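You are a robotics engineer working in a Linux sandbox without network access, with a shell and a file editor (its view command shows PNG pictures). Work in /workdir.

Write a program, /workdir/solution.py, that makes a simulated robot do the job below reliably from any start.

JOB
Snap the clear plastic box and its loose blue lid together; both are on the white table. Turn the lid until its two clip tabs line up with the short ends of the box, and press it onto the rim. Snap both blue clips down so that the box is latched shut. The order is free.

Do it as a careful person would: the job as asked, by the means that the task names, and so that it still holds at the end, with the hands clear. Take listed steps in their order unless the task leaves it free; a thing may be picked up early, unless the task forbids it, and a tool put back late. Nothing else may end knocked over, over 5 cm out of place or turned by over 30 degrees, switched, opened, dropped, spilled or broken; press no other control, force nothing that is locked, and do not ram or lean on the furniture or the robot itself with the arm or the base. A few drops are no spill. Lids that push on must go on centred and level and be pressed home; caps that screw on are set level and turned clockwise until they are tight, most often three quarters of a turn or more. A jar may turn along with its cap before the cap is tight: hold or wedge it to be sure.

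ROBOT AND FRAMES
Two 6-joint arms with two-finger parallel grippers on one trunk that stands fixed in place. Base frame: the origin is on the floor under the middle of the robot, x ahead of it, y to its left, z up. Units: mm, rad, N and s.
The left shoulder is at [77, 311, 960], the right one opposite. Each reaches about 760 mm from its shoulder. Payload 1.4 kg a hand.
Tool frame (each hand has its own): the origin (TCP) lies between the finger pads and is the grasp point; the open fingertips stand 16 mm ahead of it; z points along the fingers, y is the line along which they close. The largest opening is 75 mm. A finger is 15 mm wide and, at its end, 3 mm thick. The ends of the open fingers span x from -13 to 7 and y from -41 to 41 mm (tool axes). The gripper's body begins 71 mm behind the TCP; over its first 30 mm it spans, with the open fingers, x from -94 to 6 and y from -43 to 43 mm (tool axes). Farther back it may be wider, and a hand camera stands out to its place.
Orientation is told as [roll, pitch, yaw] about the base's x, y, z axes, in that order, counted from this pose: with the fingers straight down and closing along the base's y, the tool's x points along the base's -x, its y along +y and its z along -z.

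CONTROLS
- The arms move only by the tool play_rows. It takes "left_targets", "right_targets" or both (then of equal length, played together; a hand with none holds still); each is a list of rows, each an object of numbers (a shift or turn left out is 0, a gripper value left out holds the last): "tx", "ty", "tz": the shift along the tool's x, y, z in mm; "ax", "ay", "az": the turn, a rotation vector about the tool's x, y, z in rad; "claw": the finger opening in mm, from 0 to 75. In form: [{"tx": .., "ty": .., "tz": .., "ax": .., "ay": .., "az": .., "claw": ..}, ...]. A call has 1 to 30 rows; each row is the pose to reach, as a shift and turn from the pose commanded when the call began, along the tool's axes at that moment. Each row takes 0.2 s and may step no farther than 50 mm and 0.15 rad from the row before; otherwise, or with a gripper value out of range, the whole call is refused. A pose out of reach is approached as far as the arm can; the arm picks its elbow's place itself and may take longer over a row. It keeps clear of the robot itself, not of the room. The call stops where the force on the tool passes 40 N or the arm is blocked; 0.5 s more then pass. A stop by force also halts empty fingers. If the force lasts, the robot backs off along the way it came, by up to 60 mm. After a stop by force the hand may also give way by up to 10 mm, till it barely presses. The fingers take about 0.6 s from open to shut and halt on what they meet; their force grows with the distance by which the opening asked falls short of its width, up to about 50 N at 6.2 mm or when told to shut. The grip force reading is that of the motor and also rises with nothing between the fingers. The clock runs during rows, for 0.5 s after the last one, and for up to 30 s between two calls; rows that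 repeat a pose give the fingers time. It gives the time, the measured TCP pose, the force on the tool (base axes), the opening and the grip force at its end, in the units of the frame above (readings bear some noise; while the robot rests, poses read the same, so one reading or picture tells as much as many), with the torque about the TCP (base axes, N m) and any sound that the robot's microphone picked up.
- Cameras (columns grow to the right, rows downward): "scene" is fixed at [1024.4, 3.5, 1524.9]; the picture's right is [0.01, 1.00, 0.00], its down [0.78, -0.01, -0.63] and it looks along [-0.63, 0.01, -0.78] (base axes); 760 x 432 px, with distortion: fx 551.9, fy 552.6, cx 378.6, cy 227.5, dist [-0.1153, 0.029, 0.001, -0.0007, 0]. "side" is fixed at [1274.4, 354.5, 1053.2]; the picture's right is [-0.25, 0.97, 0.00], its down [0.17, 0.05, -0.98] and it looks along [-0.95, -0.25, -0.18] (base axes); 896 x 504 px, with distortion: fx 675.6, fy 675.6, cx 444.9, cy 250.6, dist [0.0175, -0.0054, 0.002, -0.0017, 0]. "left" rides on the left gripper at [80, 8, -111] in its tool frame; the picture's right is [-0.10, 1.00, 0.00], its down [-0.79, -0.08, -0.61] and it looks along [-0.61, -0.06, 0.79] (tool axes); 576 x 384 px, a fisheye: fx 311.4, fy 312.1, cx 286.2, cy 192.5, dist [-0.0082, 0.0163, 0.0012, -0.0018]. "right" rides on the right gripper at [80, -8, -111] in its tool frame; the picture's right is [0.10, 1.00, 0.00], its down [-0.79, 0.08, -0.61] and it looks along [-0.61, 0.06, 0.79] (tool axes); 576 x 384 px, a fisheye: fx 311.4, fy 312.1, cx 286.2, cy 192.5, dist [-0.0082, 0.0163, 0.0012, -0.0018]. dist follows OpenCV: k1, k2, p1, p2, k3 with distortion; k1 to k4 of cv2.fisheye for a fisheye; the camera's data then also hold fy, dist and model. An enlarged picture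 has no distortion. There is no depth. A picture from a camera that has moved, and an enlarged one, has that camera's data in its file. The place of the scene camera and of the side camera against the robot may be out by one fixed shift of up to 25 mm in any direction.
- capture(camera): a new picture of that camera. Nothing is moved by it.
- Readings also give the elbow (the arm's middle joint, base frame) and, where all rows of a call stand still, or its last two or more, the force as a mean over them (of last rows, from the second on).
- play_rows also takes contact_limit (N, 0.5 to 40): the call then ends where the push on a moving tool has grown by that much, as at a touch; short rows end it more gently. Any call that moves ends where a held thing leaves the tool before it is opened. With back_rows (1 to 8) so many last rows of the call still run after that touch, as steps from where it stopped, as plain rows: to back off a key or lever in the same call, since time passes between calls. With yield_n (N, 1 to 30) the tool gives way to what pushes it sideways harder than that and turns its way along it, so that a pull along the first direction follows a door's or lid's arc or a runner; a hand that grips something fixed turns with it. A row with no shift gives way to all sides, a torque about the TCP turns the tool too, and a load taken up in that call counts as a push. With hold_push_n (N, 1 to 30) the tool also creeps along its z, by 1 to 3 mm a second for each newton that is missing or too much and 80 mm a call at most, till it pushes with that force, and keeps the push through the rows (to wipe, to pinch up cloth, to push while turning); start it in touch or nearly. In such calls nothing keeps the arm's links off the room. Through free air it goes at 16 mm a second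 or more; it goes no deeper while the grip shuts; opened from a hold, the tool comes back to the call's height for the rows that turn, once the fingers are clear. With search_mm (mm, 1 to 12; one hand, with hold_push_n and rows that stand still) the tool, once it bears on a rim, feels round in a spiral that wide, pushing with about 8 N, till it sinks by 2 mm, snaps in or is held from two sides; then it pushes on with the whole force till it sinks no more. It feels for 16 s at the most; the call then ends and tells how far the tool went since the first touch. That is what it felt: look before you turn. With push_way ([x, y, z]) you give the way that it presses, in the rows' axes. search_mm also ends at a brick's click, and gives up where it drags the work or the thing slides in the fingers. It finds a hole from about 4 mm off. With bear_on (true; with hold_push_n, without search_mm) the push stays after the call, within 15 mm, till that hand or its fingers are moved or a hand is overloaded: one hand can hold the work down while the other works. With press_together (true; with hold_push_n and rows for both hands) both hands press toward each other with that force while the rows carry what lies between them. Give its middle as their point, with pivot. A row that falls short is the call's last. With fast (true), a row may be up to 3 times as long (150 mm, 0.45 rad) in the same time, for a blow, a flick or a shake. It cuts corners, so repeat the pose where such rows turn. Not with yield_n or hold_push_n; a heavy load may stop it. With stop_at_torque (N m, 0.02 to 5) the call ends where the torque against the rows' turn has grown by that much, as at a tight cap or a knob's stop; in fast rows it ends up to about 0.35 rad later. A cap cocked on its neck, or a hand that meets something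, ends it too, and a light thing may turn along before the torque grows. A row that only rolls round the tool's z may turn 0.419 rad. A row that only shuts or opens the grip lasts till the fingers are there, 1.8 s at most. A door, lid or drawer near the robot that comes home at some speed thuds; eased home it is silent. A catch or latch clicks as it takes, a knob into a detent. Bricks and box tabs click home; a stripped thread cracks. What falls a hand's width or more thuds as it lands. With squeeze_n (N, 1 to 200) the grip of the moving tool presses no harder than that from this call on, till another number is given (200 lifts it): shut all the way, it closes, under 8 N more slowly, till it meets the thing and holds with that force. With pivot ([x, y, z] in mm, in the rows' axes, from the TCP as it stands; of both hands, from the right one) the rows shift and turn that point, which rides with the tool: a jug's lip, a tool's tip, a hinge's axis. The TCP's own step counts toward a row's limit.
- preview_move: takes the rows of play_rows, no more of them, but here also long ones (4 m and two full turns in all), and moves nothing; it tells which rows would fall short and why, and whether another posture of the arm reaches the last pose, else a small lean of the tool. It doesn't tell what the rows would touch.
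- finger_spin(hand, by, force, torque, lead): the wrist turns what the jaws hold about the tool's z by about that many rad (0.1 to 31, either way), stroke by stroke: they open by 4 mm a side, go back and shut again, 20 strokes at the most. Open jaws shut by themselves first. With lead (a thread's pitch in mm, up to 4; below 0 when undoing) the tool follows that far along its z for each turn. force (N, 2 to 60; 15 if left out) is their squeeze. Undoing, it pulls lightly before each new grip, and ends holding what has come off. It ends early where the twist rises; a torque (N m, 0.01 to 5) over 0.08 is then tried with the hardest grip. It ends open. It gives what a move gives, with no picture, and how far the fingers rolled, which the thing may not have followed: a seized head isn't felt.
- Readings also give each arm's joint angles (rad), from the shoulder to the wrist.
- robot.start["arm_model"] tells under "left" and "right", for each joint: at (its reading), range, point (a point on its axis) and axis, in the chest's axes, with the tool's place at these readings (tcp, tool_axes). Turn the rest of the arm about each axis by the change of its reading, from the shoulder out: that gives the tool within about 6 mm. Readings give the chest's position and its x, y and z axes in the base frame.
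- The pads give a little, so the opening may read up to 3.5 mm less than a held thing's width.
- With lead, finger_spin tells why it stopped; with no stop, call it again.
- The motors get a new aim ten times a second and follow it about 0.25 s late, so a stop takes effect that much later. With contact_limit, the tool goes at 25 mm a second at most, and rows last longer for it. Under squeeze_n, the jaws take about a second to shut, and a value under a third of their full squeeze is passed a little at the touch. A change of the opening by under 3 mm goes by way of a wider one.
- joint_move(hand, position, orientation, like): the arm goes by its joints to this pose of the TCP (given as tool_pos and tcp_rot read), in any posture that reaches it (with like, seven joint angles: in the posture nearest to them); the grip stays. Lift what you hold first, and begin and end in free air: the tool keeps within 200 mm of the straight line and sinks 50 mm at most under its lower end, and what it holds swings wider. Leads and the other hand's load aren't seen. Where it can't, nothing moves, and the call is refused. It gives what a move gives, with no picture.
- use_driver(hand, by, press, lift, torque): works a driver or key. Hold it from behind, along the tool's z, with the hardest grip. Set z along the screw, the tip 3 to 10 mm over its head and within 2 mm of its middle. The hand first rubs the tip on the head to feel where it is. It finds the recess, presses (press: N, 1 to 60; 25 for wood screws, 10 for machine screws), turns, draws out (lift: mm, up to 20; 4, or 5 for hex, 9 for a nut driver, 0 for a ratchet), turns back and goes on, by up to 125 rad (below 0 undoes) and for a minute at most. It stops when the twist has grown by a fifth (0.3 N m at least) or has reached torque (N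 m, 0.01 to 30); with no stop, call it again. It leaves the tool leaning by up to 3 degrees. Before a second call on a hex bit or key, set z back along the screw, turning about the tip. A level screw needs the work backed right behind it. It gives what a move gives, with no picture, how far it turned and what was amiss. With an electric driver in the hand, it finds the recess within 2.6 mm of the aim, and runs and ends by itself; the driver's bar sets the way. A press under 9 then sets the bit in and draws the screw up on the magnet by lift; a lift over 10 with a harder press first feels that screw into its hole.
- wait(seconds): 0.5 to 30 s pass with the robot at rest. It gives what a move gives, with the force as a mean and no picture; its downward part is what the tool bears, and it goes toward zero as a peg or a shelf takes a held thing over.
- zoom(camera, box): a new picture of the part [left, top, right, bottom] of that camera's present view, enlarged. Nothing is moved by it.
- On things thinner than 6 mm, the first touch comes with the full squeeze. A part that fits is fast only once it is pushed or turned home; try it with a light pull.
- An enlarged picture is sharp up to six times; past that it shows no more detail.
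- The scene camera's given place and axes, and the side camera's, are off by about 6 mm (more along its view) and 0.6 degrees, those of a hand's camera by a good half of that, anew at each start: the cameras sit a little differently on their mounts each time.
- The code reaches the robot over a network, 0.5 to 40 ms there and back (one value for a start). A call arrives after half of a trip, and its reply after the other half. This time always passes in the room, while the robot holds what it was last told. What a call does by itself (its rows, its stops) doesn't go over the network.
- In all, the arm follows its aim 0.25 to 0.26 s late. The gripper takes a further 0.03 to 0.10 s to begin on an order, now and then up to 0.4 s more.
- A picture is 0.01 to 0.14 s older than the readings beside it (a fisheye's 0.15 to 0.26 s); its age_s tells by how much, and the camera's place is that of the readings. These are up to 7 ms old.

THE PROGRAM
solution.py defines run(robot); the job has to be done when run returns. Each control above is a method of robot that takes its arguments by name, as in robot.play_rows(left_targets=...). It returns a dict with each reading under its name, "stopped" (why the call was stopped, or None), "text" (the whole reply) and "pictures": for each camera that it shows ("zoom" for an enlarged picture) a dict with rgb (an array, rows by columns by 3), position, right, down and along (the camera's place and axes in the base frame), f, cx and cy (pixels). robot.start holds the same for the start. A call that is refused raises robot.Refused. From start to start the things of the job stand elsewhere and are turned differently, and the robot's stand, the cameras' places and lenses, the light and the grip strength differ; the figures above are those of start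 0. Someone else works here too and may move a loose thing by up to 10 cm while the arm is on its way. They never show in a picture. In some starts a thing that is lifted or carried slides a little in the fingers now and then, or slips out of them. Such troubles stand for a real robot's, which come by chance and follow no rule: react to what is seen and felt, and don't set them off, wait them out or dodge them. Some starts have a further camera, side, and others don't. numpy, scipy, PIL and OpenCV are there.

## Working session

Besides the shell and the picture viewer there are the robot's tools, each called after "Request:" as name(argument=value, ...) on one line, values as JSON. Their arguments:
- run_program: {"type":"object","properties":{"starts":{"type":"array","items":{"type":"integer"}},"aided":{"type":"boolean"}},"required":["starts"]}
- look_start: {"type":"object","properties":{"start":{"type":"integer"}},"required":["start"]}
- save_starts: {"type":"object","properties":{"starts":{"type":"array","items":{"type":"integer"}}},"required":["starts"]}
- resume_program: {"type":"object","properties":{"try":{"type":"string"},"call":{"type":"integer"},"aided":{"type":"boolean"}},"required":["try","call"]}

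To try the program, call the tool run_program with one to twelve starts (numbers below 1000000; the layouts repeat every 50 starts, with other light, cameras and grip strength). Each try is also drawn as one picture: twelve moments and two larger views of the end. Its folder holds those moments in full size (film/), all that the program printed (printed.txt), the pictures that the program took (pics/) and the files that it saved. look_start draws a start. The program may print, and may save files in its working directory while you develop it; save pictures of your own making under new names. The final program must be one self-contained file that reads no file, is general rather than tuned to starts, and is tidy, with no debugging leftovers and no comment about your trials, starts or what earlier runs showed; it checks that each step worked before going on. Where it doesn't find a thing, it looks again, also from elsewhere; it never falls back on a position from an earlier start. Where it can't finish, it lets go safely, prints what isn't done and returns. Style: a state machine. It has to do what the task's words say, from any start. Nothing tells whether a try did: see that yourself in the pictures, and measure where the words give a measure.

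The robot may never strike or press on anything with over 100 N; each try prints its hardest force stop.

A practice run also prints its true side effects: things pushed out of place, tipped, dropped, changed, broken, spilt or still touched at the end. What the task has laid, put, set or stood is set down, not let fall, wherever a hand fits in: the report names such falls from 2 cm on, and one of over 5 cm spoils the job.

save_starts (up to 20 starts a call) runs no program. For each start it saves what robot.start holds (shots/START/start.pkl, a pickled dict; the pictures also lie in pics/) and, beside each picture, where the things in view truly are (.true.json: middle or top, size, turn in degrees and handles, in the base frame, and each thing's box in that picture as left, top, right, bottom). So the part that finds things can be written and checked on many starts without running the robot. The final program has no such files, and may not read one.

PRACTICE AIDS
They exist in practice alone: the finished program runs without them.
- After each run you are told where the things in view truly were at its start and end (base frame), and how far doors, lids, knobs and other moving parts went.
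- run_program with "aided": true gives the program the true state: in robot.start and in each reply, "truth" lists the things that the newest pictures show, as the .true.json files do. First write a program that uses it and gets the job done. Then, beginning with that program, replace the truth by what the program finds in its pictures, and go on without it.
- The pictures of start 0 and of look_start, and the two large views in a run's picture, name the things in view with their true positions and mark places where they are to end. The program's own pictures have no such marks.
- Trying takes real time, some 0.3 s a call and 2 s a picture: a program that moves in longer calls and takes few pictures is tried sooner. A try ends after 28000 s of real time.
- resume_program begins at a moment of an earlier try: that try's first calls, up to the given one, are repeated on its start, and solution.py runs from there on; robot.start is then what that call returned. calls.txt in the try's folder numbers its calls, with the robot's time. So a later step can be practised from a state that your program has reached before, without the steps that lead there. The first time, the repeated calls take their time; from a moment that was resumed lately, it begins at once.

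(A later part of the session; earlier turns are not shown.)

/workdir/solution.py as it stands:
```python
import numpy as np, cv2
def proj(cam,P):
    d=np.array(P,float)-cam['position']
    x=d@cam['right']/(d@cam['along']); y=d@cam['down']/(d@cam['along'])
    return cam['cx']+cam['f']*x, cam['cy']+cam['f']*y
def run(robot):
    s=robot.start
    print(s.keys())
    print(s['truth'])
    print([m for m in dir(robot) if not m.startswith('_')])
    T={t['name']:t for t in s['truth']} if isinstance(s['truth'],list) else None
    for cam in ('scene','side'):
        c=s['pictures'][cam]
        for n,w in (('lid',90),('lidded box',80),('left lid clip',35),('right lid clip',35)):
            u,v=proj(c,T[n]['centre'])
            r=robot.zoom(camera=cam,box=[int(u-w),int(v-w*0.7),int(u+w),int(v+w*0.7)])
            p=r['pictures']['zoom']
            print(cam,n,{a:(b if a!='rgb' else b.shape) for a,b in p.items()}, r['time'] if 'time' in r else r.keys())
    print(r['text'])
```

View /tmp/a.png

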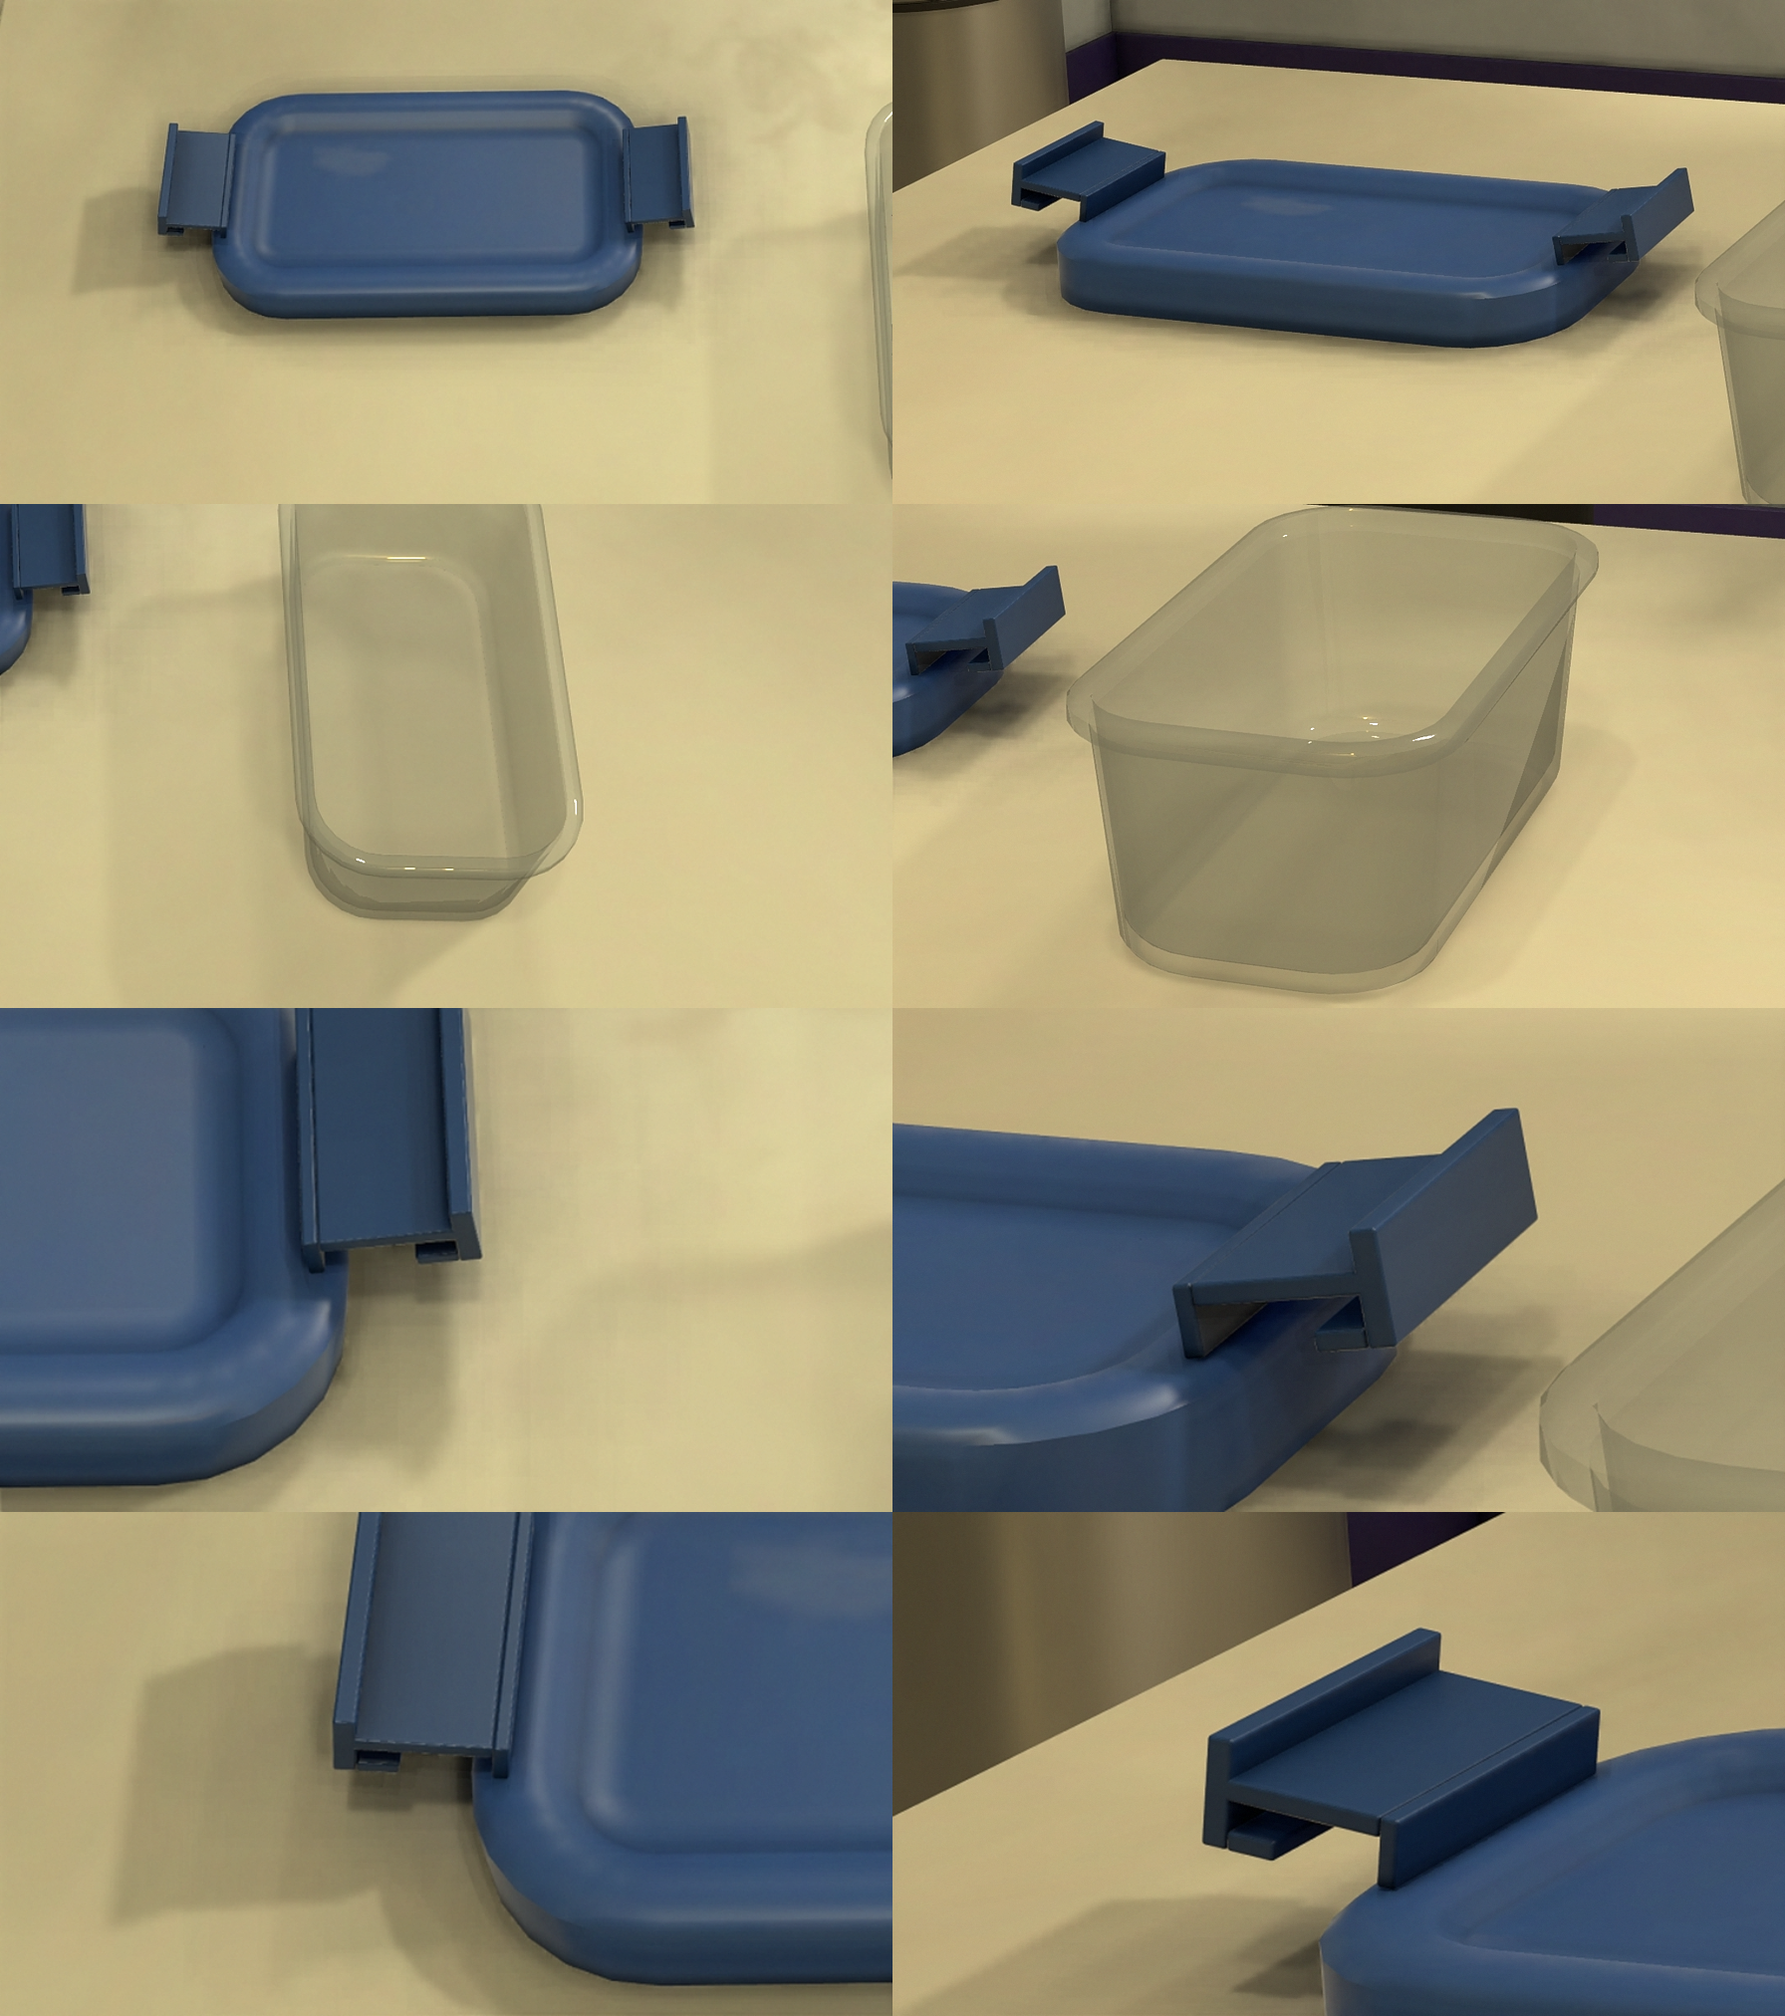

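```bash
mkdir -p /workdir/dev; cd /workdir; cat > dev/geo.py <<'EOF'
import numpy as np, cv2
from scipy.spatial.transform import Rotation as Rot
R0=np.diag([-1.,1.,-1.])
def rv(v): return Rot.from_rotvec(np.asarray(v,float)).as_matrix()
def logr(R): return Rot.from_matrix(R).as_rotvec()
def rpy2R(a): return Rot.from_euler('xyz',a).as_matrix()@R0
def R2rpy(R): return Rot.from_matrix(R@R0).as_euler('xyz')
def Rz(a): return rv([0,0,a])
def cam_R(c): return np.array([c['right'],c['down'],c['along']],float)
def project(c,P):
    d=(np.atleast_2d(P)-c['position'])@cam_R(c).T
    x=d[:,0]/d[:,2]; y=d[:,1]/d[:,2]
    m=c.get('model')
    if m=='radial':
        k1,k2,p1,p2,k3=c['dist']; r2=x*x+y*y; s=1+r2*(k1+r2*(k2+r2*k3))
        x,y=x*s+2*p1*x*y+p2*(r2+2*x*x), y*s+p1*(r2+2*y*y)+2*p2*x*y
    elif m=='fisheye':
        r=np.hypot(d[:,0],d[:,1]); t=np.arctan2(r,d[:,2]); k=c['dist']
        td=t*(1+t*t*(k[0]+t*t*(k[1]+t*t*(k[2]+t*t*k[3]))))
        x=d[:,0]/r*td; y=d[:,1]/r*td
    return np.c_[c['cx']+c['f']*x, c['cy']+c.get('fy',c['f'])*y]
class Chain:
    def __init__(s,m,chest=(0,0,960.)):
        s.at=np.array(m['at']); s.rng=np.array(m['range']); s.pt=np.array(m['point'])+chest; s.ax=np.array(m['axis'])
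        s.p0=np.array(m['tcp'])+chest; s.R0=np.array(m['tool_axes']).T
        s.idx=[0,1,3,4,5,6]
    def fk(s,q):
        R=np.eye(3); t=np.zeros(3); axes=[]; pts=[]
        for i in s.idx:
            axes.append(R@s.ax[i]); pts.append(R@s.pt[i]+t)
            Ri=rv(s.ax[i]/np.linalg.norm(s.ax[i])*(q[i]-s.at[i]))
            t=R@(s.pt[i]-Ri@s.pt[i])+t; R=R@Ri
        return R@s.R0, R@s.p0+t, np.array(axes), np.array(pts)
    def ik(s,R,p,q=None,it=60):
        q=(s.at if q is None else np.array(q)).copy()
        for _ in range(it):
            Rc,pc,ax,pts=s.fk(q)
            e=np.r_[p-pc,200*logr(R@Rc.T)]
            if np.linalg.norm(e)<0.2: break
            J=np.vstack([np.cross(ax,pc-pts).T,200*ax.T])
            dq=J.T@np.linalg.solve(J@J.T+25*np.eye(6),e)
            dq*=min(1,0.4/np.abs(dq).max())
            q[s.idx]+=dq; q=np.clip(q,s.rng[:,0],s.rng[:,1])
        return q,np.linalg.norm(e)
EOF
cat > /tmp/t.py <<'EOF'
import sys; sys.path.insert(0,'/workdir/dev')
from geo import *
import pickle,json
ims=[]
for i in range(35):
    s=pickle.load(open(f'/workdir/shots/{i}/start.pkl','rb'))
    c=s['pictures']['scene']
    X,Y=np.meshgrid(np.arange(950,200,-2.5),np.arange(600,-400,-2.5),indexing='ij')
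    uv=project(c,np.c_[X.ravel(),Y.ravel(),np.full(X.size,750)]).astype('float32').reshape(*X.shape,2)
    im=cv2.remap(c['rgb'][:,:,::-1],uv[...,0],uv[...,1],cv2.INTER_LINEAR)
    im=np.clip(im*1.4,0,255).astype('uint8')
    for x in range(300,1000,100): cv2.line(im,(0,int((950-x)/2.5)),(12,int((950-x)/2.5)),(0,0,255)); cv2.putText(im,str(x),(12,int((950-x)/2.5)+4),0,0.3,(0,0,255))
    for y in range(-300,600,100): cv2.line(im,(int((600-y)/2.5),290),(int((600-y)/2.5),300),(0,0,255) if y else (0,255,0))
    cv2.putText(im,str(i),(350,25),0,0.8,(0,255,255),2)
    ims.append(im)
cv2.imwrite('/tmp/a.png',np.vstack([np.hstack(ims[4*r:4*r+4]) for r in range(4)]))
s=pickle.load(open(f'/workdir/shots/0/start.pkl','rb'))
ch=Chain(s['arm_model']['right'])
print(np.round(ch.pt,1))
for i in range(5):
    s=pickle.load(open(f'/workdir/shots/{i}/start.pkl','rb'))
    print(s['left_tool_pos'],s['left_tcp_rot'],s['right_tool_pos'],s['right_tcp_rot'], s['pictures']['side']['position'], s['pictures']['scene']['f'], s['pictures']['left']['f'])
EOF
python3 /tmp/t.py
```

```text
[[  60.  -300.   919.1]
 [  77.5 -290.4  960. ]
 [  77.5 -290.4  960. ]
 [ 124.1 -265.  1218.6]
 [ 345.3 -144.2 1207.1]
 [ 380.  -125.3 1133.2]
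 [ 345.3 -144.  1097.8]]
[262.4, 459.2, 1016.8] [0.012, 0.002, 0.005] [301.0, -143.4, 966.9] [0.005, 0.002, -0.002] [1274.4  354.5 1053.2] 551.9 311.4
[281.0, 442.7, 965.7] [0.012, 0.0, 0.002] [342.6, -195.2, 967.1] [0.011, -0.002, 0.002] [1033.9 -319.2 1076.7] 551.9 311.4
[266.7, 453.8, 1011.8] [0.007, -0.002, 0.005] [248.5, -110.5, 1025.7] [0.009, 0.0, 0.002] [ 800.7  798.1 1138.8] 551.9 311.4
[263.3, 465.2, 965.9] [0.005, -0.005, 0.002] [301.9, -140.9, 967.2] [0.009, 0.0, 0.002] [1074.7  -77.  1133.2] 551.9 311.4
[257.3, 470.5, 965.8] [0.01, 0.001, 0.005] [320.4, -95.3, 967.6] [-0.003, -0.009, 0.004] [ 941.9  771.6 1042.6] 551.9 311.4
```

View /tmp/a.png

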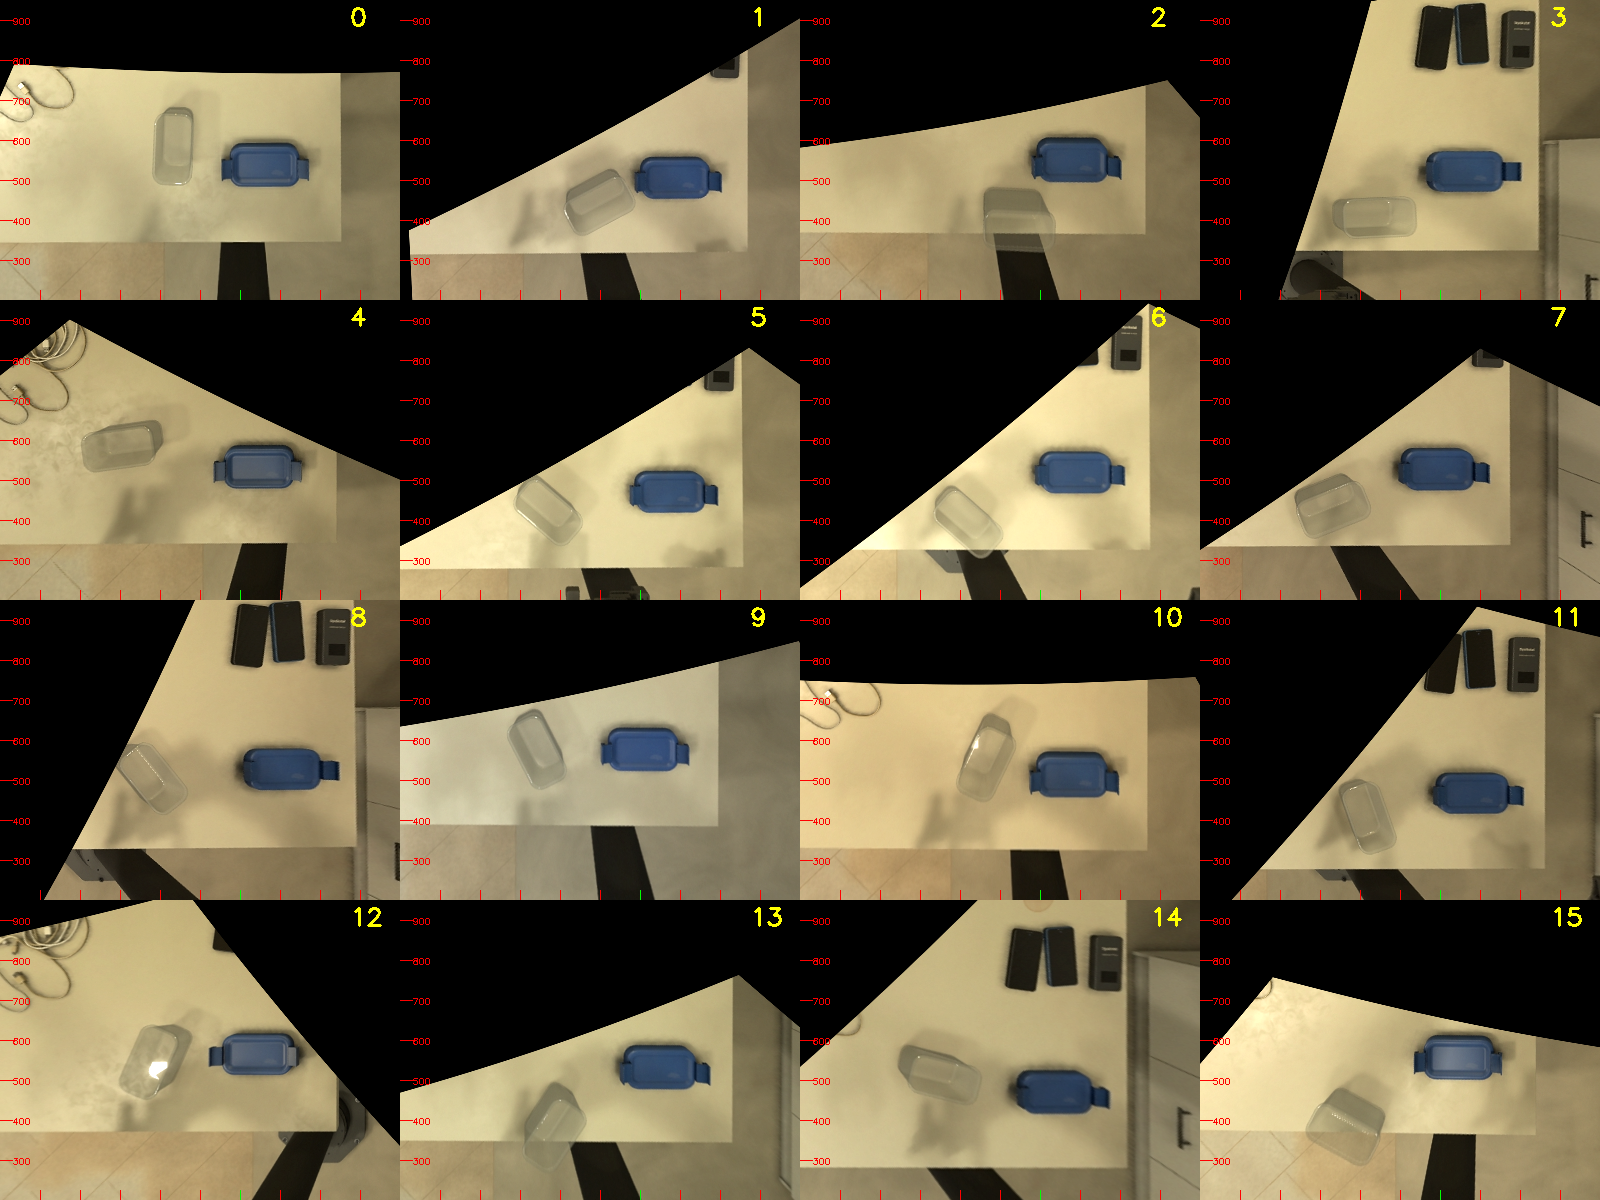

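```bash
cd /workdir; cat > dev/mot.py <<'EOF'
np.set_printoptions(precision=2,suppress=True,linewidth=160)
def toolR(yaw,lean_y=0.,lean_x=0.):
    """degrees; lean about the tool's y then x"""
    return Rz(np.radians(yaw))@R0@rv([0,np.radians(lean_y),0])@rv([np.radians(lean_x),0,0])
class Bot:
    def __init__(s,robot):
        s.r=robot; s.last=robot.start; s.R={}; s.p={}; s.cR={}; s.cp={}; s.q={}
        s.read(robot.start)
        for a in('left','right'): s.cR[a]=s.R[a].copy(); s.cp[a]=s.p[a].copy()
    def read(s,r):
        s.last=r
        for a in('left','right'):
            if a+'_tool_pos' in r:
                s.p[a]=np.array(r[a+'_tool_pos']); s.R[a]=rpy2R(r[a+'_tcp_rot']); s.q[a]=r[a+'_joint angles']
    def show(s,tag,arms):
        r=s.last
        for a in arms:
            print(tag,a,'t',r['time'],'p',s.p[a],'err',s.p[a]-s.cp[a],np.degrees(logr(s.R[a]@s.cR[a].T)),'F',r[a+'_force'],'w',r[a+'_gripper_width'],r[a+'_gripper_force'],'stop',r['stopped'])
        ex=[l for l in r['text'].split('\n') if not l.startswith(('left_','right_','time','chest'))]
        if ex: print('   TEXT',ex)
    def truth(s):
        for t in s.last.get('truth',[]):
            print('   TRUE',t['name'],t['centre'],t.get('yaw'),t.get('tilt'),t.get('now'),t.get('foot_top_z'))
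    def move(s,tag='',step=30,astep=0.12,hold=0,n=None,**kw):
        goals={a:kw.pop(a) for a in('left','right') if a in kw}
        rel={}
        N=1
        for a,g in goals.items():
            R=s.cR[a] if g.get('R') is None else g['R']
            p=np.array(g['p'],float) if 'p' in g else s.cp[a]+np.array(g.get('d',[0,0,0]),float)
            rel[a]=(s.cR[a].T@(p-s.cp[a]),logr(s.cR[a].T@R),R,p)
            N=max(N,int(np.ceil(np.linalg.norm(rel[a][0])/step)),int(np.ceil(np.linalg.norm(rel[a][1])/astep)))
        N=n or min(N,30-hold)
        for a,g in goals.items():
            t,w,R,p=rel[a]; rows=[]
            for k in list(range(1,N+1))+[N]*hold:
                row=dict(zip(('tx','ty','tz','ax','ay','az'),map(float,np.r_[t,w]*k/N)))
                if 'claw' in g: row['claw']=g['claw']
                rows.append(row)
            kw[a+'_targets']=rows; s.cR[a]=R; s.cp[a]=p
        s.read(s.r.play_rows(**kw)); s.show(tag,goals)
        return s.last
    def zoom(s,cam,P,size):
        c=s.r.start['pictures'][cam] if cam in('scene','side') and not hasattr(s,'cams') else s.cams[cam]
        u,v=project(c,P)[0]; w=c['f']*size/np.linalg.norm(np.array(P)-c['position'])/2
        h=w*c['rgb'].shape[0]/c['rgb'].shape[1]
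        return s.r.zoom(camera=cam,box=[int(u-w),int(v-h),int(u+w),int(v+h)])
EOF
cat > dev/mk.sh <<'EOF'
#!/bin/bash
cat /workdir/dev/geo.py /workdir/dev/mot.py - > /workdir/solution.py
EOF
chmod +x dev/mk.sh
cat > dev/mont.py <<'EOF'
import sys,cv2,numpy as np,glob
# usage: mont.py cols width files...
cols=int(sys.argv[1]); W=int(sys.argv[2]); fs=sys.argv[3:]
ims=[]
for f in fs:
    im=cv2.imread(f); H=int(W*0.667)
    k=min(W/im.shape[1],H/im.shape[0]); im=cv2.resize(im,None,fx=k,fy=k,interpolation=cv2.INTER_AREA if k<1 else cv2.INTER_CUBIC)
    im=(255*(im/255.)**0.65).astype('uint8')
    o=np.zeros((H,W,3),'uint8'); o[:im.shape[0],:im.shape[1]]=im[:H,:W]
    cv2.putText(o,f.split('/')[-1],(5,15),0,0.5,(0,0,255),1); ims.append(o)
while len(ims)%cols: ims.append(ims[0]*0)
cv2.imwrite('/tmp/a.png',np.vstack([np.hstack(ims[i:i+cols]) for i in range(0,len(ims),cols)]))
EOF
dev/mk.sh <<'EOF'
def run(robot):
    b=Bot(robot)
    T={t['name']:t for t in robot.start['truth']}
    L=np.array(T['lid']['centre']); B=np.array(T['lidded box']['centre'])
    R=toolR(90,20)
    print(R)
    g=np.array([L[0]-42,L[1],767])
    r=b.move('over',right=dict(R=R,p=g+[0,0,120],claw=40))
    print(r['text']); print(r['pictures'].keys())
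    robot.capture(camera='right')
    b.move('down',right=dict(p=g+[0,0,50]))
    r=robot.capture(camera='right'); print(r['text'],r.keys())
    r=robot.zoom(camera='right',box=[96,0,480,256]); print({a:(v if a!='rgb' else v.shape) for a,v in r['pictures']['zoom'].items()})
    b.zoom('scene',g+[0,0,20],260); b.zoom('side',g+[0,0,20],260)
    for d in ([1,0,0],[1,0,0],[1,0,0],[1,0,0],[-1,0,0],[-1,0,0],[-1,0,0],[-1,0,0],[0,1,0],[0,1,0],[0,1,0],[0,-1,0],[0,-1,0],[0,-1,0],[0,0,2],[0,0,2],[0,0,2],[0,0,2],[0,0,-2],[0,0,-2],[0,0,-2],[0,0,-2]):
        b.move(str(d),right=dict(d=d))
    b.read(robot.wait(seconds=2)); b.show('wait',['right'])
    print(robot.preview_move(right_targets=[dict(tx=0,ty=-200,tz=0)])['text'])
EOF
```

```text
(no output)
```

Request:
run_program(starts=[3], aided=true)

```text
start 3: the program ran to its end; ended at 22 s after 31 calls; force stops 0; side effects: none; picture: runs/004_start3/film.png
truly, at the start (base frame, mm): lidded box middle [419.0, 194.0, 780.0], turned 92.0 degrees; right lid clip middle [520.0, -144.0, 775.0], turned to 98.6 degrees (shut 0.0, open 100.0); left lid clip middle [520.0, 43.0, 775.0], turned to 98.6 degrees (shut 0.0, open 100.0); lid middle [520.0, -50.0, 758.0], turned -90.0 degrees
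truly, at the end (base frame, mm): lidded box middle [419.0, 194.0, 780.0], turned 92.0 degrees; right lid clip middle [520.0, -144.0, 775.0], turned to 98.6 degrees (shut 0.0, open 100.0); left lid clip middle [520.0, 43.0, 775.0], turned to 98.6 degrees (shut 0.0, open 100.0); lid middle [520.0, -50.0, 758.0], turned -90.0 degrees
truly, parts that move: right lid clip turns from 0 (shut) to 100 (open) degrees: 98.6 at the start, 98.6 to 98.6 on the way, 98.6 at the end; left lid clip turns from 0 (shut) to 100 (open) degrees: 98.6 at the start, 98.6 to 98.6 on the way, 98.6 at the end
 a turn about the tool's z of: [2.269, -1.92]"]
[0, -1, 0] right t 12.6 p [399.1 -90.1 863.8] err [-78.9 -41.1  46.8] [  9.46  -8.02 -46.85] F [4.5, 3.2, 0.6] w 40.0 0.1 stop None
   TEXT ["right joints allow a turn about the tool's z of: [2.269, -1.92]"]
[0, -1, 0] right t 13.3 p [397.5 -91.6 861.1] err [-80.5 -41.6  44.1] [  9.09  -7.85 -46.85] F [2.6, 1.4, 1.1] w 40.0 0.1 stop None
   TEXT ["right joints allow a turn about the tool's z of: [2.269, -1.92]"]
[0, 0, 2] right t 14.0 p [397.3 -91.5 861.2] err [-80.7 -41.5  42.2] [  9.03  -7.83 -46.85] F [0.0, 0.6, 0.4] w 40.0 0.2 stop None
   TEXT ["right joints allow a turn about the tool's z of: [2.269, -1.92]"]
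[0, 0, 2] right t 14.7 p [397.1 -91.7 861.4] err [-80.9 -41.7  40.4] [  9.03  -7.83 -46.85] F [0.5, 0.4, 0.6] w 40.0 0.1 stop None
   TEXT ["right joints allow a turn about the tool's z of: [2.269, -1.92]"]
[0, 0, 2] right t 15.4 p [396.4 -92.4 861.9] err [-81.6 -42.4  38.9] [  8.76  -7.58 -46.88] F [1.0, 0.7, -1.9] w 40.0 0.1 stop None
   TEXT ["right joints allow a turn about the tool's z of: [2.269, -1.92]"]
[0, 0, 2] right t 16.1 p [396.  -93.7 862.7] err [-82.  -43.7  37.7] [  8.59  -7.51 -46.99] F [7.0, 4.7, -1.4] w 40.0 0.0 stop None
   TEXT ["right joints allow a turn about the tool's z of: [2.269, -1.92]"]
[0, 0, -2] right t 16.9 p [395.5 -93.1 862.1] err [-82.5 -43.1  39.1] [  8.57  -7.56 -46.86] F [0.9, 0.3, -0.2] w 40.0 0.1 stop None
   TEXT ["right joints allow a turn about the tool's z of: [2.269, -1.92]"]
[0, 0, -2] right t 17.6 p [396.  -92.7 861.9] err [-82.  -42.7  40.9] [  8.68  -7.6  -46.86] F [3.3, 2.0, 0.5] w 40.0 0.1 stop None
   TEXT ["right joints allow a turn about the tool's z of: [2.269, -1.92]"]
[0, 0, -2] right t 18.3 p [396.2 -93.  860.8] err [-81.8 -43.   41.8] [  8.76  -7.58 -46.88] F [4.3, 3.0, 1.1] w 40.0 0.0 stop None
   TEXT ["right joints allow a turn about the tool's z of: [2.269, -1.92]"]
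[0, 0, -2] right t 19.0 p [396.4 -92.4 860.7] err [-81.6 -42.4  43.7] [  8.82  -7.73 -46.85] F [2.2, 0.4, 0.9] w 40.0 0.0 stop None
   TEXT ["right joints allow a turn about the tool's z of: [2.269, -1.92]"]
wait right t 21.5 p [396.4 -92.4 860.6] err [-81.6 -42.4  43.6] [  8.82  -7.73 -46.85] F [1.7, 0.6, 0.2] w 40.0 0.1 stop None
right hand would fall short: row 1 (row 1: joint 4 at its end (1 is at the shoulder); short by 61.0 mm and 0.0 rad; no clear posture reaches the last pose from here; it does with the tool turned by [-0.192, -0.175, 0.035] rad about the base axes)
```

```bash
cd /workdir; head -40 runs/004_start3/printed.txt | cut -c1-330; ls runs/004_start3/pics | head -30
```

```text
[[-0.   -1.   -0.  ]
 [-0.94  0.   -0.34]
 [ 0.34  0.   -0.94]]
over right t 2.0 p [385.1 -98.6 930.8] err [-92.9 -48.6  43.8] [  9.38  -8.18 -47.45] F [-9.4, -6.0, -2.1] w 40.0 0.0 stop None
   TEXT ['right hand out of reach, approached as far as the arm can: row 7 (row 7: joint 4 at its end (1 is at the shoulder); short by 6.0 mm and 0.035 rad)', "right joints allow a turn about the tool's z of: [2.269, -1.92]"]
time: 2.0
left_tool_pos: [263.3, 465.3, 965.8]
left_tcp_rot: [0.005, -0.005, 0.002]
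left_force: [-0.9, -0.3, -0.9]
left_wrist_torque: [0.0, 0.01, 0.02]
left_gripper_width: 74.7
left_gripper_force: 0.0
left_joint angles: [-0.588, 0.091, 0.0, 1.785, 1.258, 1.573, -0.586]
left_elbow: [97.1, 325.8, 1225.3]
right_tool_pos: [385.1, -98.6, 930.8]
right_tcp_rot: [-0.063, 0.147, 0.724]
right_force: [-9.4, -6.0, -2.1]
right_wrist_torque: [0.04, -0.02, -0.04]
right_gripper_width: 40.0
right_gripper_force: 0.0
right_joint angles: [0.604, 0.784, 0.0, 0.967, 1.529, 1.651, -0.12]
right_elbow: [229.5, -182.3, 1147.2]
right hand out of reach, approached as far as the arm can: row 7 (row 7: joint 4 at its end (1 is at the shoulder); short by 6.0 mm and 0.035 rad)
right joints allow a turn about the tool's z of: [2.269, -1.92]
chest position: [-0.1, -0.1, 960.2]
chest axes: [[1.0, 0.0, 0.0], [0.0, 1.0, 0.0], [0.0, 0.0, 1.0]]
dict_keys([])
down right t 3.2 p [397.2 -91.  864. ] err [-80.8 -41.   47. ] [  9.61  -8.26 -47.22] F [0.0, -0.2, 1.6] w 40.0 0.1 stop None
   TEXT ["right joints allow a turn about the tool's z of: [2.269, -1.92]"]
taken dict_keys(['stopped', 'text', 'taken', 'truth', 'pictures'])
{'position': array([ 350.5, -134.1,  985.3]), 'right': array([-0.74,  0.67, -0.05]), 'down': array([0.57, 0.66, 0.49]), 'along': array([ 0.36,  0.33, -0.87]), 'f': 344.1, 'cx': 284.2, 'cy': 391.4, 'age_s': 0.169, 'rgb': (576, 576, 3)}
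[1, 0, 0] right t 4.0 p [396.9 -91.9 862.7] err [-82.1 -41.9  45.7] [  9.42  -8.11 -47.23] F [-3.3, -2.1, 0.9] w 40.0 0.2 stop None
   TEXT ["right joints allow a turn about the tool's z of: [2.269, -1.92]"]
[1, 0, 0] right t 4.7 p [397.2 -92.3 862.7] err [-82.8 -42.3  45.7] [  9.42  -8.11 -47.23] F [-3.1, -1.6, 1.0] w 40.0 0.1 stop None
   TEXT ["right joints allow a turn about the tool's z of: [2.269, -1.92]"]
[1, 0, 0] right t 5.4 p [397.5 -92.9 862.2] err [-83.5 -42.9  45.2] [  9.34  -8.   -47.19] F [-5.6, -2.0, 0.2] w 40.0 0.1 stop None
   TEXT ["right joints allow a turn about the tool's z of: [2.269, -1.92]"]
[1, 0, 0] right t 6.1 p [397.9 -93.3 862. ] err [-84.1 -43.3  45. ] [  9.27  -8.02 -47.  ] F [-5.1, -3.1, -0.4] w 40.0 0.1 stop None
   TEXT ["right joints allow a turn about the tool's z of: [2.269, -1.92]"]
[-1, 0, 0] right t 6.8 p [397.9 -93.2 862. ] err [-83.1 -43.2  45. ] [  9.27  -8.02 -47.  ] F [-4.7, -1.7, -0.4] w 40.0 0.0 stop None
000_left.json
000_left.png
000_right.json
000_right.png
000_scene.json
000_scene.png
000_side.json
000_side.png
002_right.json
002_right.png
004_right.json
004_right.png
005_zoom.json
005_zoom.png
006_zoom.json
006_zoom.png
007_zoom.json
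007_zoom.png
```

```bash
cd /workdir; cat > /tmp/t.py <<'EOF'
import sys; sys.path.insert(0,'/workdir/dev')
from geo import *
import pickle
np.set_printoptions(precision=2,suppress=True,linewidth=160)
s=pickle.load(open(f'/workdir/shots/3/start.pkl','rb'))
ch=Chain(s['arm_model']['right'])
R,p,_,_=ch.fk([0.604, 0.784, 0.0, 0.967, 1.529, 1.651, -0.12]); print(p,R2rpy(R))
for roll in (0,90):
  for z in (765,820,880,950):
    out=[]
    for tilt in (-20,0,10,20,30,45,60,75):
        R=rv([0,-np.radians(tilt),0])@Rz(np.radians(roll))@R0
        ok=[]
        q=None
        for r in range(150,800,10):
            q1,e=ch.ik(R,np.array([60+r,-300,z]),q)
            if e<1: ok.append(r); q=q1
        out.append(f'{tilt}:{min(ok)}-{max(ok)}' if ok else f'{tilt}:none')
    print('roll',roll,'z',z,out)
EOF
python3 /tmp/t.py; python3 dev/mont.py 2 700 runs/004_start3/pics/00[4567]*.png
```

```text
[384.8  -98.39 930.97] [-0.06  0.15  0.72]
roll 0 z 765 ['-20:150-400', '0:150-490', '10:150-530', '20:150-570', '30:180-610', '45:250-670', '60:310-720', '75:460-750']
roll 0 z 820 ['-20:150-380', '0:150-480', '10:150-520', '20:150-560', '30:150-610', '45:220-670', '60:290-720', '75:400-750']
roll 0 z 880 ['-20:150-350', '0:150-460', '10:150-500', '20:150-550', '30:150-590', '45:150-660', '60:240-710', '75:330-750']
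roll 0 z 950 ['-20:150-260', '0:150-410', '10:150-470', '20:150-520', '30:150-570', '45:150-630', '60:160-700', '75:220-740']
roll 90 z 765 ['-20:150-440', '0:150-530', '10:150-570', '20:180-610', '30:220-650', '45:270-700', '60:370-730', '75:150-150']
roll 90 z 820 ['-20:150-420', '0:150-520', '10:150-560', '20:150-610', '30:180-650', '45:270-700', '60:310-740', '75:150-760']
roll 90 z 880 ['-20:150-370', '0:150-500', '10:150-550', '20:150-590', '30:150-630', '45:150-690', '60:300-740', '75:370-760']
roll 90 z 950 ['-20:150-260', '0:150-450', '10:150-520', '20:150-570', '30:150-610', '45:150-680', '60:150-730', '75:150-760']
```

View /tmp/a.png

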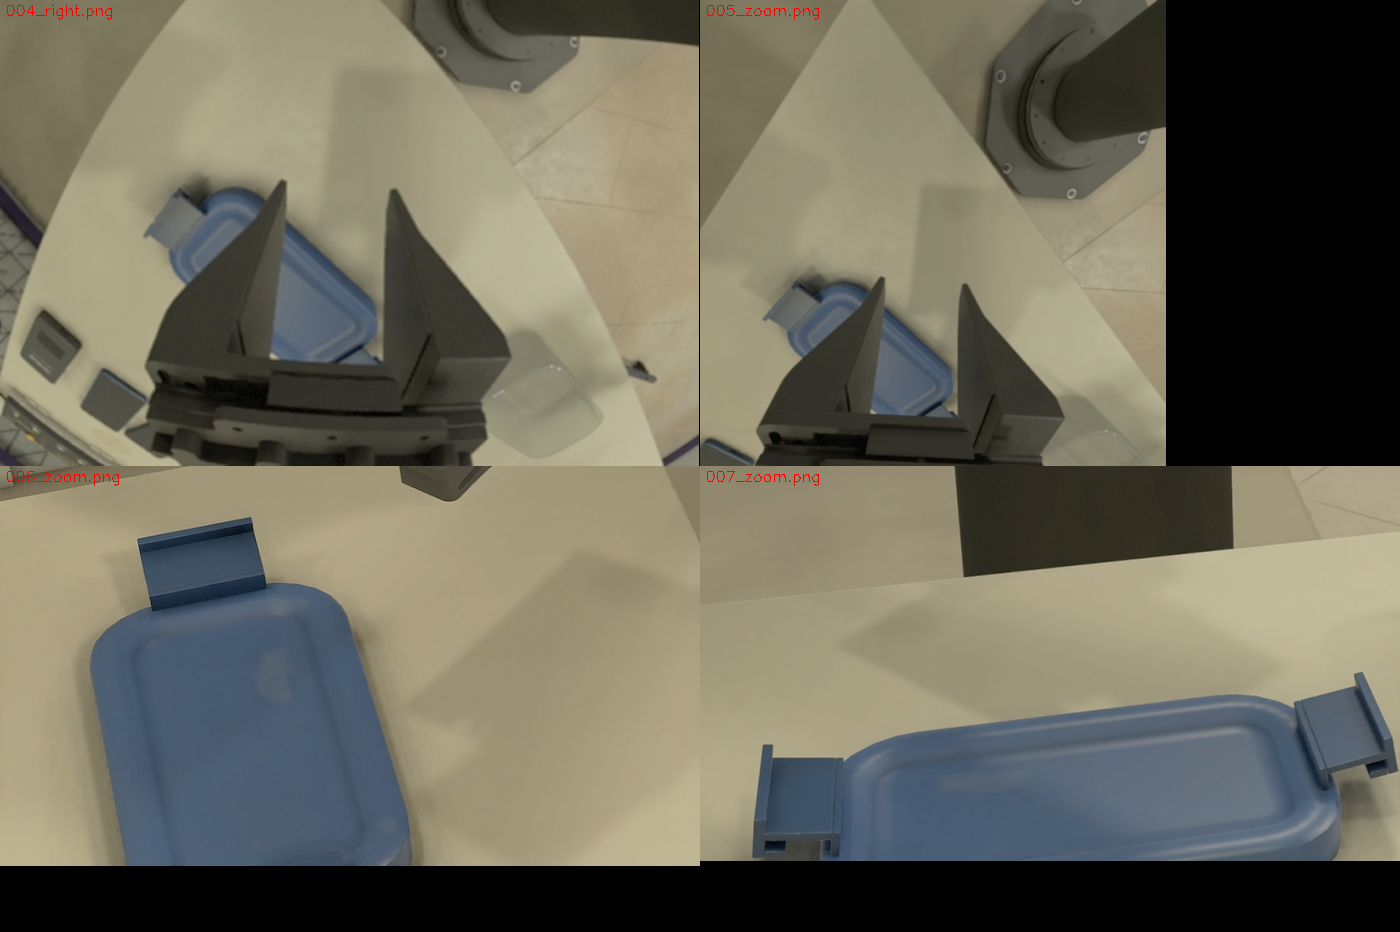

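```bash
cd /workdir; sed -i "s/if ex: print('   TEXT',ex)/ex=[l for l in ex if 'joints allow' not in l]\n        if ex: print('   TEXT',ex)/" dev/mot.py
dev/mk.sh <<'EOF'
def run(robot):
    b=Bot(robot)
    T={t['name']:t for t in robot.start['truth']}
    L=np.array(T['lid']['centre']); B=np.array(T['lidded box']['centre'])
    R=toolR(90,-12)
    g=np.array([L[0]-42,L[1],767])
    r=b.move('over',right=dict(R=R,p=g+[0,0,100],claw=40))
    robot.capture(camera='right')
    b.move('down',right=dict(p=g+[0,0,40]))
    r=robot.capture(camera='right')
    b.zoom('scene',g+[0,0,20],260); b.zoom('side',g+[0,0,20],260)
    for d in ([1,0,0],[1,0,0],[1,0,0],[1,0,0],[-1,0,0],[-1,0,0],[-1,0,0],[-1,0,0],[0,1,0],[0,1,0],[0,1,0],[0,-1,0],[0,-1,0],[0,-1,0],[0,0,2],[0,0,2],[0,0,2],[0,0,2],[0,0,-2],[0,0,-2],[0,0,-2],[0,0,-2]):
        b.move(str(d),right=dict(d=d))
    b.read(robot.wait(seconds=2)); b.show('wait',['right'])
    b.move('touch',right=dict(d=[0,0,-50]),step=3,contact_limit=6)
    r=robot.capture(camera='right')
    b.zoom('scene',g,160); b.zoom('side',g,160)
EOF
cat > dev/last.sh <<'EOF'
#!/bin/bash
ls -d /workdir/runs/*/ | sort | tail -${1:-1}
EOF
chmod +x dev/last.sh
```

```text
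(no output)
```

Request:
run_program(starts=[3], aided=true)

```text
start 3: the program ran to its end; ended at 25 s after 33 calls; force stops 0; side effects: none; picture: runs/005_start3/film.png
truly, at the start (base frame, mm): lidded box middle [419.0, 194.0, 780.0], turned 92.0 degrees; right lid clip middle [520.0, -144.0, 775.0], turned to 98.6 degrees (shut 0.0, open 100.0); left lid clip middle [520.0, 43.0, 775.0], turned to 98.6 degrees (shut 0.0, open 100.0); lid middle [520.0, -50.0, 758.0], turned -90.0 degrees
truly, at the end (base frame, mm): lidded box middle [419.0, 194.0, 780.0], turned 92.0 degrees; right lid clip middle [520.0, -144.0, 775.0], turned to 98.6 degrees (shut 0.0, open 100.0); left lid clip middle [520.0, 43.0, 775.0], turned to 98.6 degrees (shut 0.0, open 100.0); lid middle [520.0, -50.0, 758.0], turned -90.0 degrees; black phone middle [844.0, 19.0, 754.0], turned 82.0 degrees; blue phone middle [853.0, -70.0, 754.0], turned 94.0 degrees; power bank middle [837.0, -178.0, 757.0], turned 88.0 degrees
truly, parts that move: right lid clip turns from 0 (shut) to 100 (open) degrees: 98.6 at the start, 98.6 to 98.6 on the way, 98.6 at the end; left lid clip turns from 0 (shut) to 100 (open) degrees: 98.6 at the start, 98.6 to 98.6 on the way, 98.6 at the end
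.4] w 40.0 0.1 stop None
[-1, 0, 0] right t 10.2 p [478.6 -50.9 807. ] err [ 0.6 -0.9  0. ] [-0.08 -0.22 -0.27] F [3.7, 2.5, 0.3] w 40.0 0.1 stop None
[0, 1, 0] right t 10.9 p [478.4 -50.6 807. ] err [ 0.4 -1.6  0. ] [-0.08 -0.11 -0.13] F [1.7, 0.7, 0.9] w 40.0 0.2 stop None
[0, 1, 0] right t 11.6 p [477.9 -50.1 806.8] err [-0.1 -2.1 -0.2] [-0.08 -0.11 -0.13] F [-1.9, -2.0, 0.0] w 40.0 0.0 stop None
[0, 1, 0] right t 12.3 p [478.4 -48.9 808.5] err [ 0.4 -1.9  1.5] [-0.08 -0.17 -0.02] F [-4.9, -3.5, -0.6] w 40.0 0.1 stop None
[0, -1, 0] right t 13.0 p [478.6 -49.1 808.7] err [ 0.6 -1.1  1.7] [-0.08 -0.17 -0.02] F [0.2, 0.3, 0.1] w 40.0 0.1 stop None
[0, -1, 0] right t 13.7 p [478.9 -49.4 808.5] err [ 0.9 -0.4  1.5] [-0.08 -0.17 -0.14] F [-4.4, -1.9, 0.4] w 40.0 0.1 stop None
[0, -1, 0] right t 14.4 p [479.1 -50.1 808.4] err [ 1.1 -0.1  1.4] [-0.08 -0.17 -0.14] F [2.5, 1.6, 1.1] w 40.0 0.0 stop None
[0, 0, 2] right t 15.2 p [479.2 -50.7 808.6] err [ 1.2 -0.7 -0.4] [-0.08 -0.22 -0.27] F [-0.1, 0.7, -0.1] w 40.0 0.1 stop None
[0, 0, 2] right t 15.9 p [478.7 -50.5 809. ] err [ 0.7 -0.5 -2. ] [-0.08 -0.11 -0.13] F [3.5, 3.8, -0.9] w 40.0 0.1 stop None
[0, 0, 2] right t 16.6 p [477.2 -51.6 809.1] err [-0.8 -1.6 -3.9] [-0.31  0.17 -0.18] F [0.2, 0.6, -0.5] w 40.0 0.0 stop None
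[0, 0, 2] right t 17.3 p [476.4 -52.  809. ] err [-1.6 -2.  -6. ] [-0.48  0.39 -0.19] F [-0.7, -0.3, -1.7] w 40.0 0.0 stop None
[0, 0, -2] right t 18.0 p [476.1 -51.  808.7] err [-1.9 -1.  -4.3] [-0.48  0.39 -0.14] F [-1.0, -0.3, 0.0] w 40.0 0.1 stop None
[0, 0, -2] right t 18.7 p [477.2 -51.2 808.2] err [-0.8 -1.2 -2.8] [-0.25  0.22 -0.11] F [4.1, 2.4, 0.1] w 40.0 0.1 stop None
[0, 0, -2] right t 19.4 p [477.4 -50.9 807.7] err [-0.6 -0.9 -1.3] [-0.25  0.11 -0.14] F [2.0, 2.4, 1.2] w 40.0 0.1 stop None
[0, 0, -2] right t 20.2 p [478.5 -50.5 807.8] err [ 0.5 -0.5  0.8] [-0.08 -0.11 -0.24] F [2.8, 1.5, 0.5] w 40.0 0.1 stop None
wait right t 22.7 p [478.4 -50.6 807.7] err [ 0.4 -0.6  0.7] [-0.2  -0.11 -0.24] F [3.1, 2.1, -0.3] w 40.0 0.2 stop None
touch right t 25.0 p [476.8 -50.8 790.4] err [-1.2 -0.8 33.4] [-0.03 -0.11 -0.13] F [-4.7, -1.5, -0.6] w 40.0 0.1 stop stopped in row 9 (right hand): the force on the tool changed by as much as was asked; the commanded pose now lies on the row's line, as far along as the tool got
   TEXT ["stopped in row 9 (right hand): the force on the tool changed by as much as was asked; the commanded pose now lies on the row's line, as far along as the tool got"]
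```

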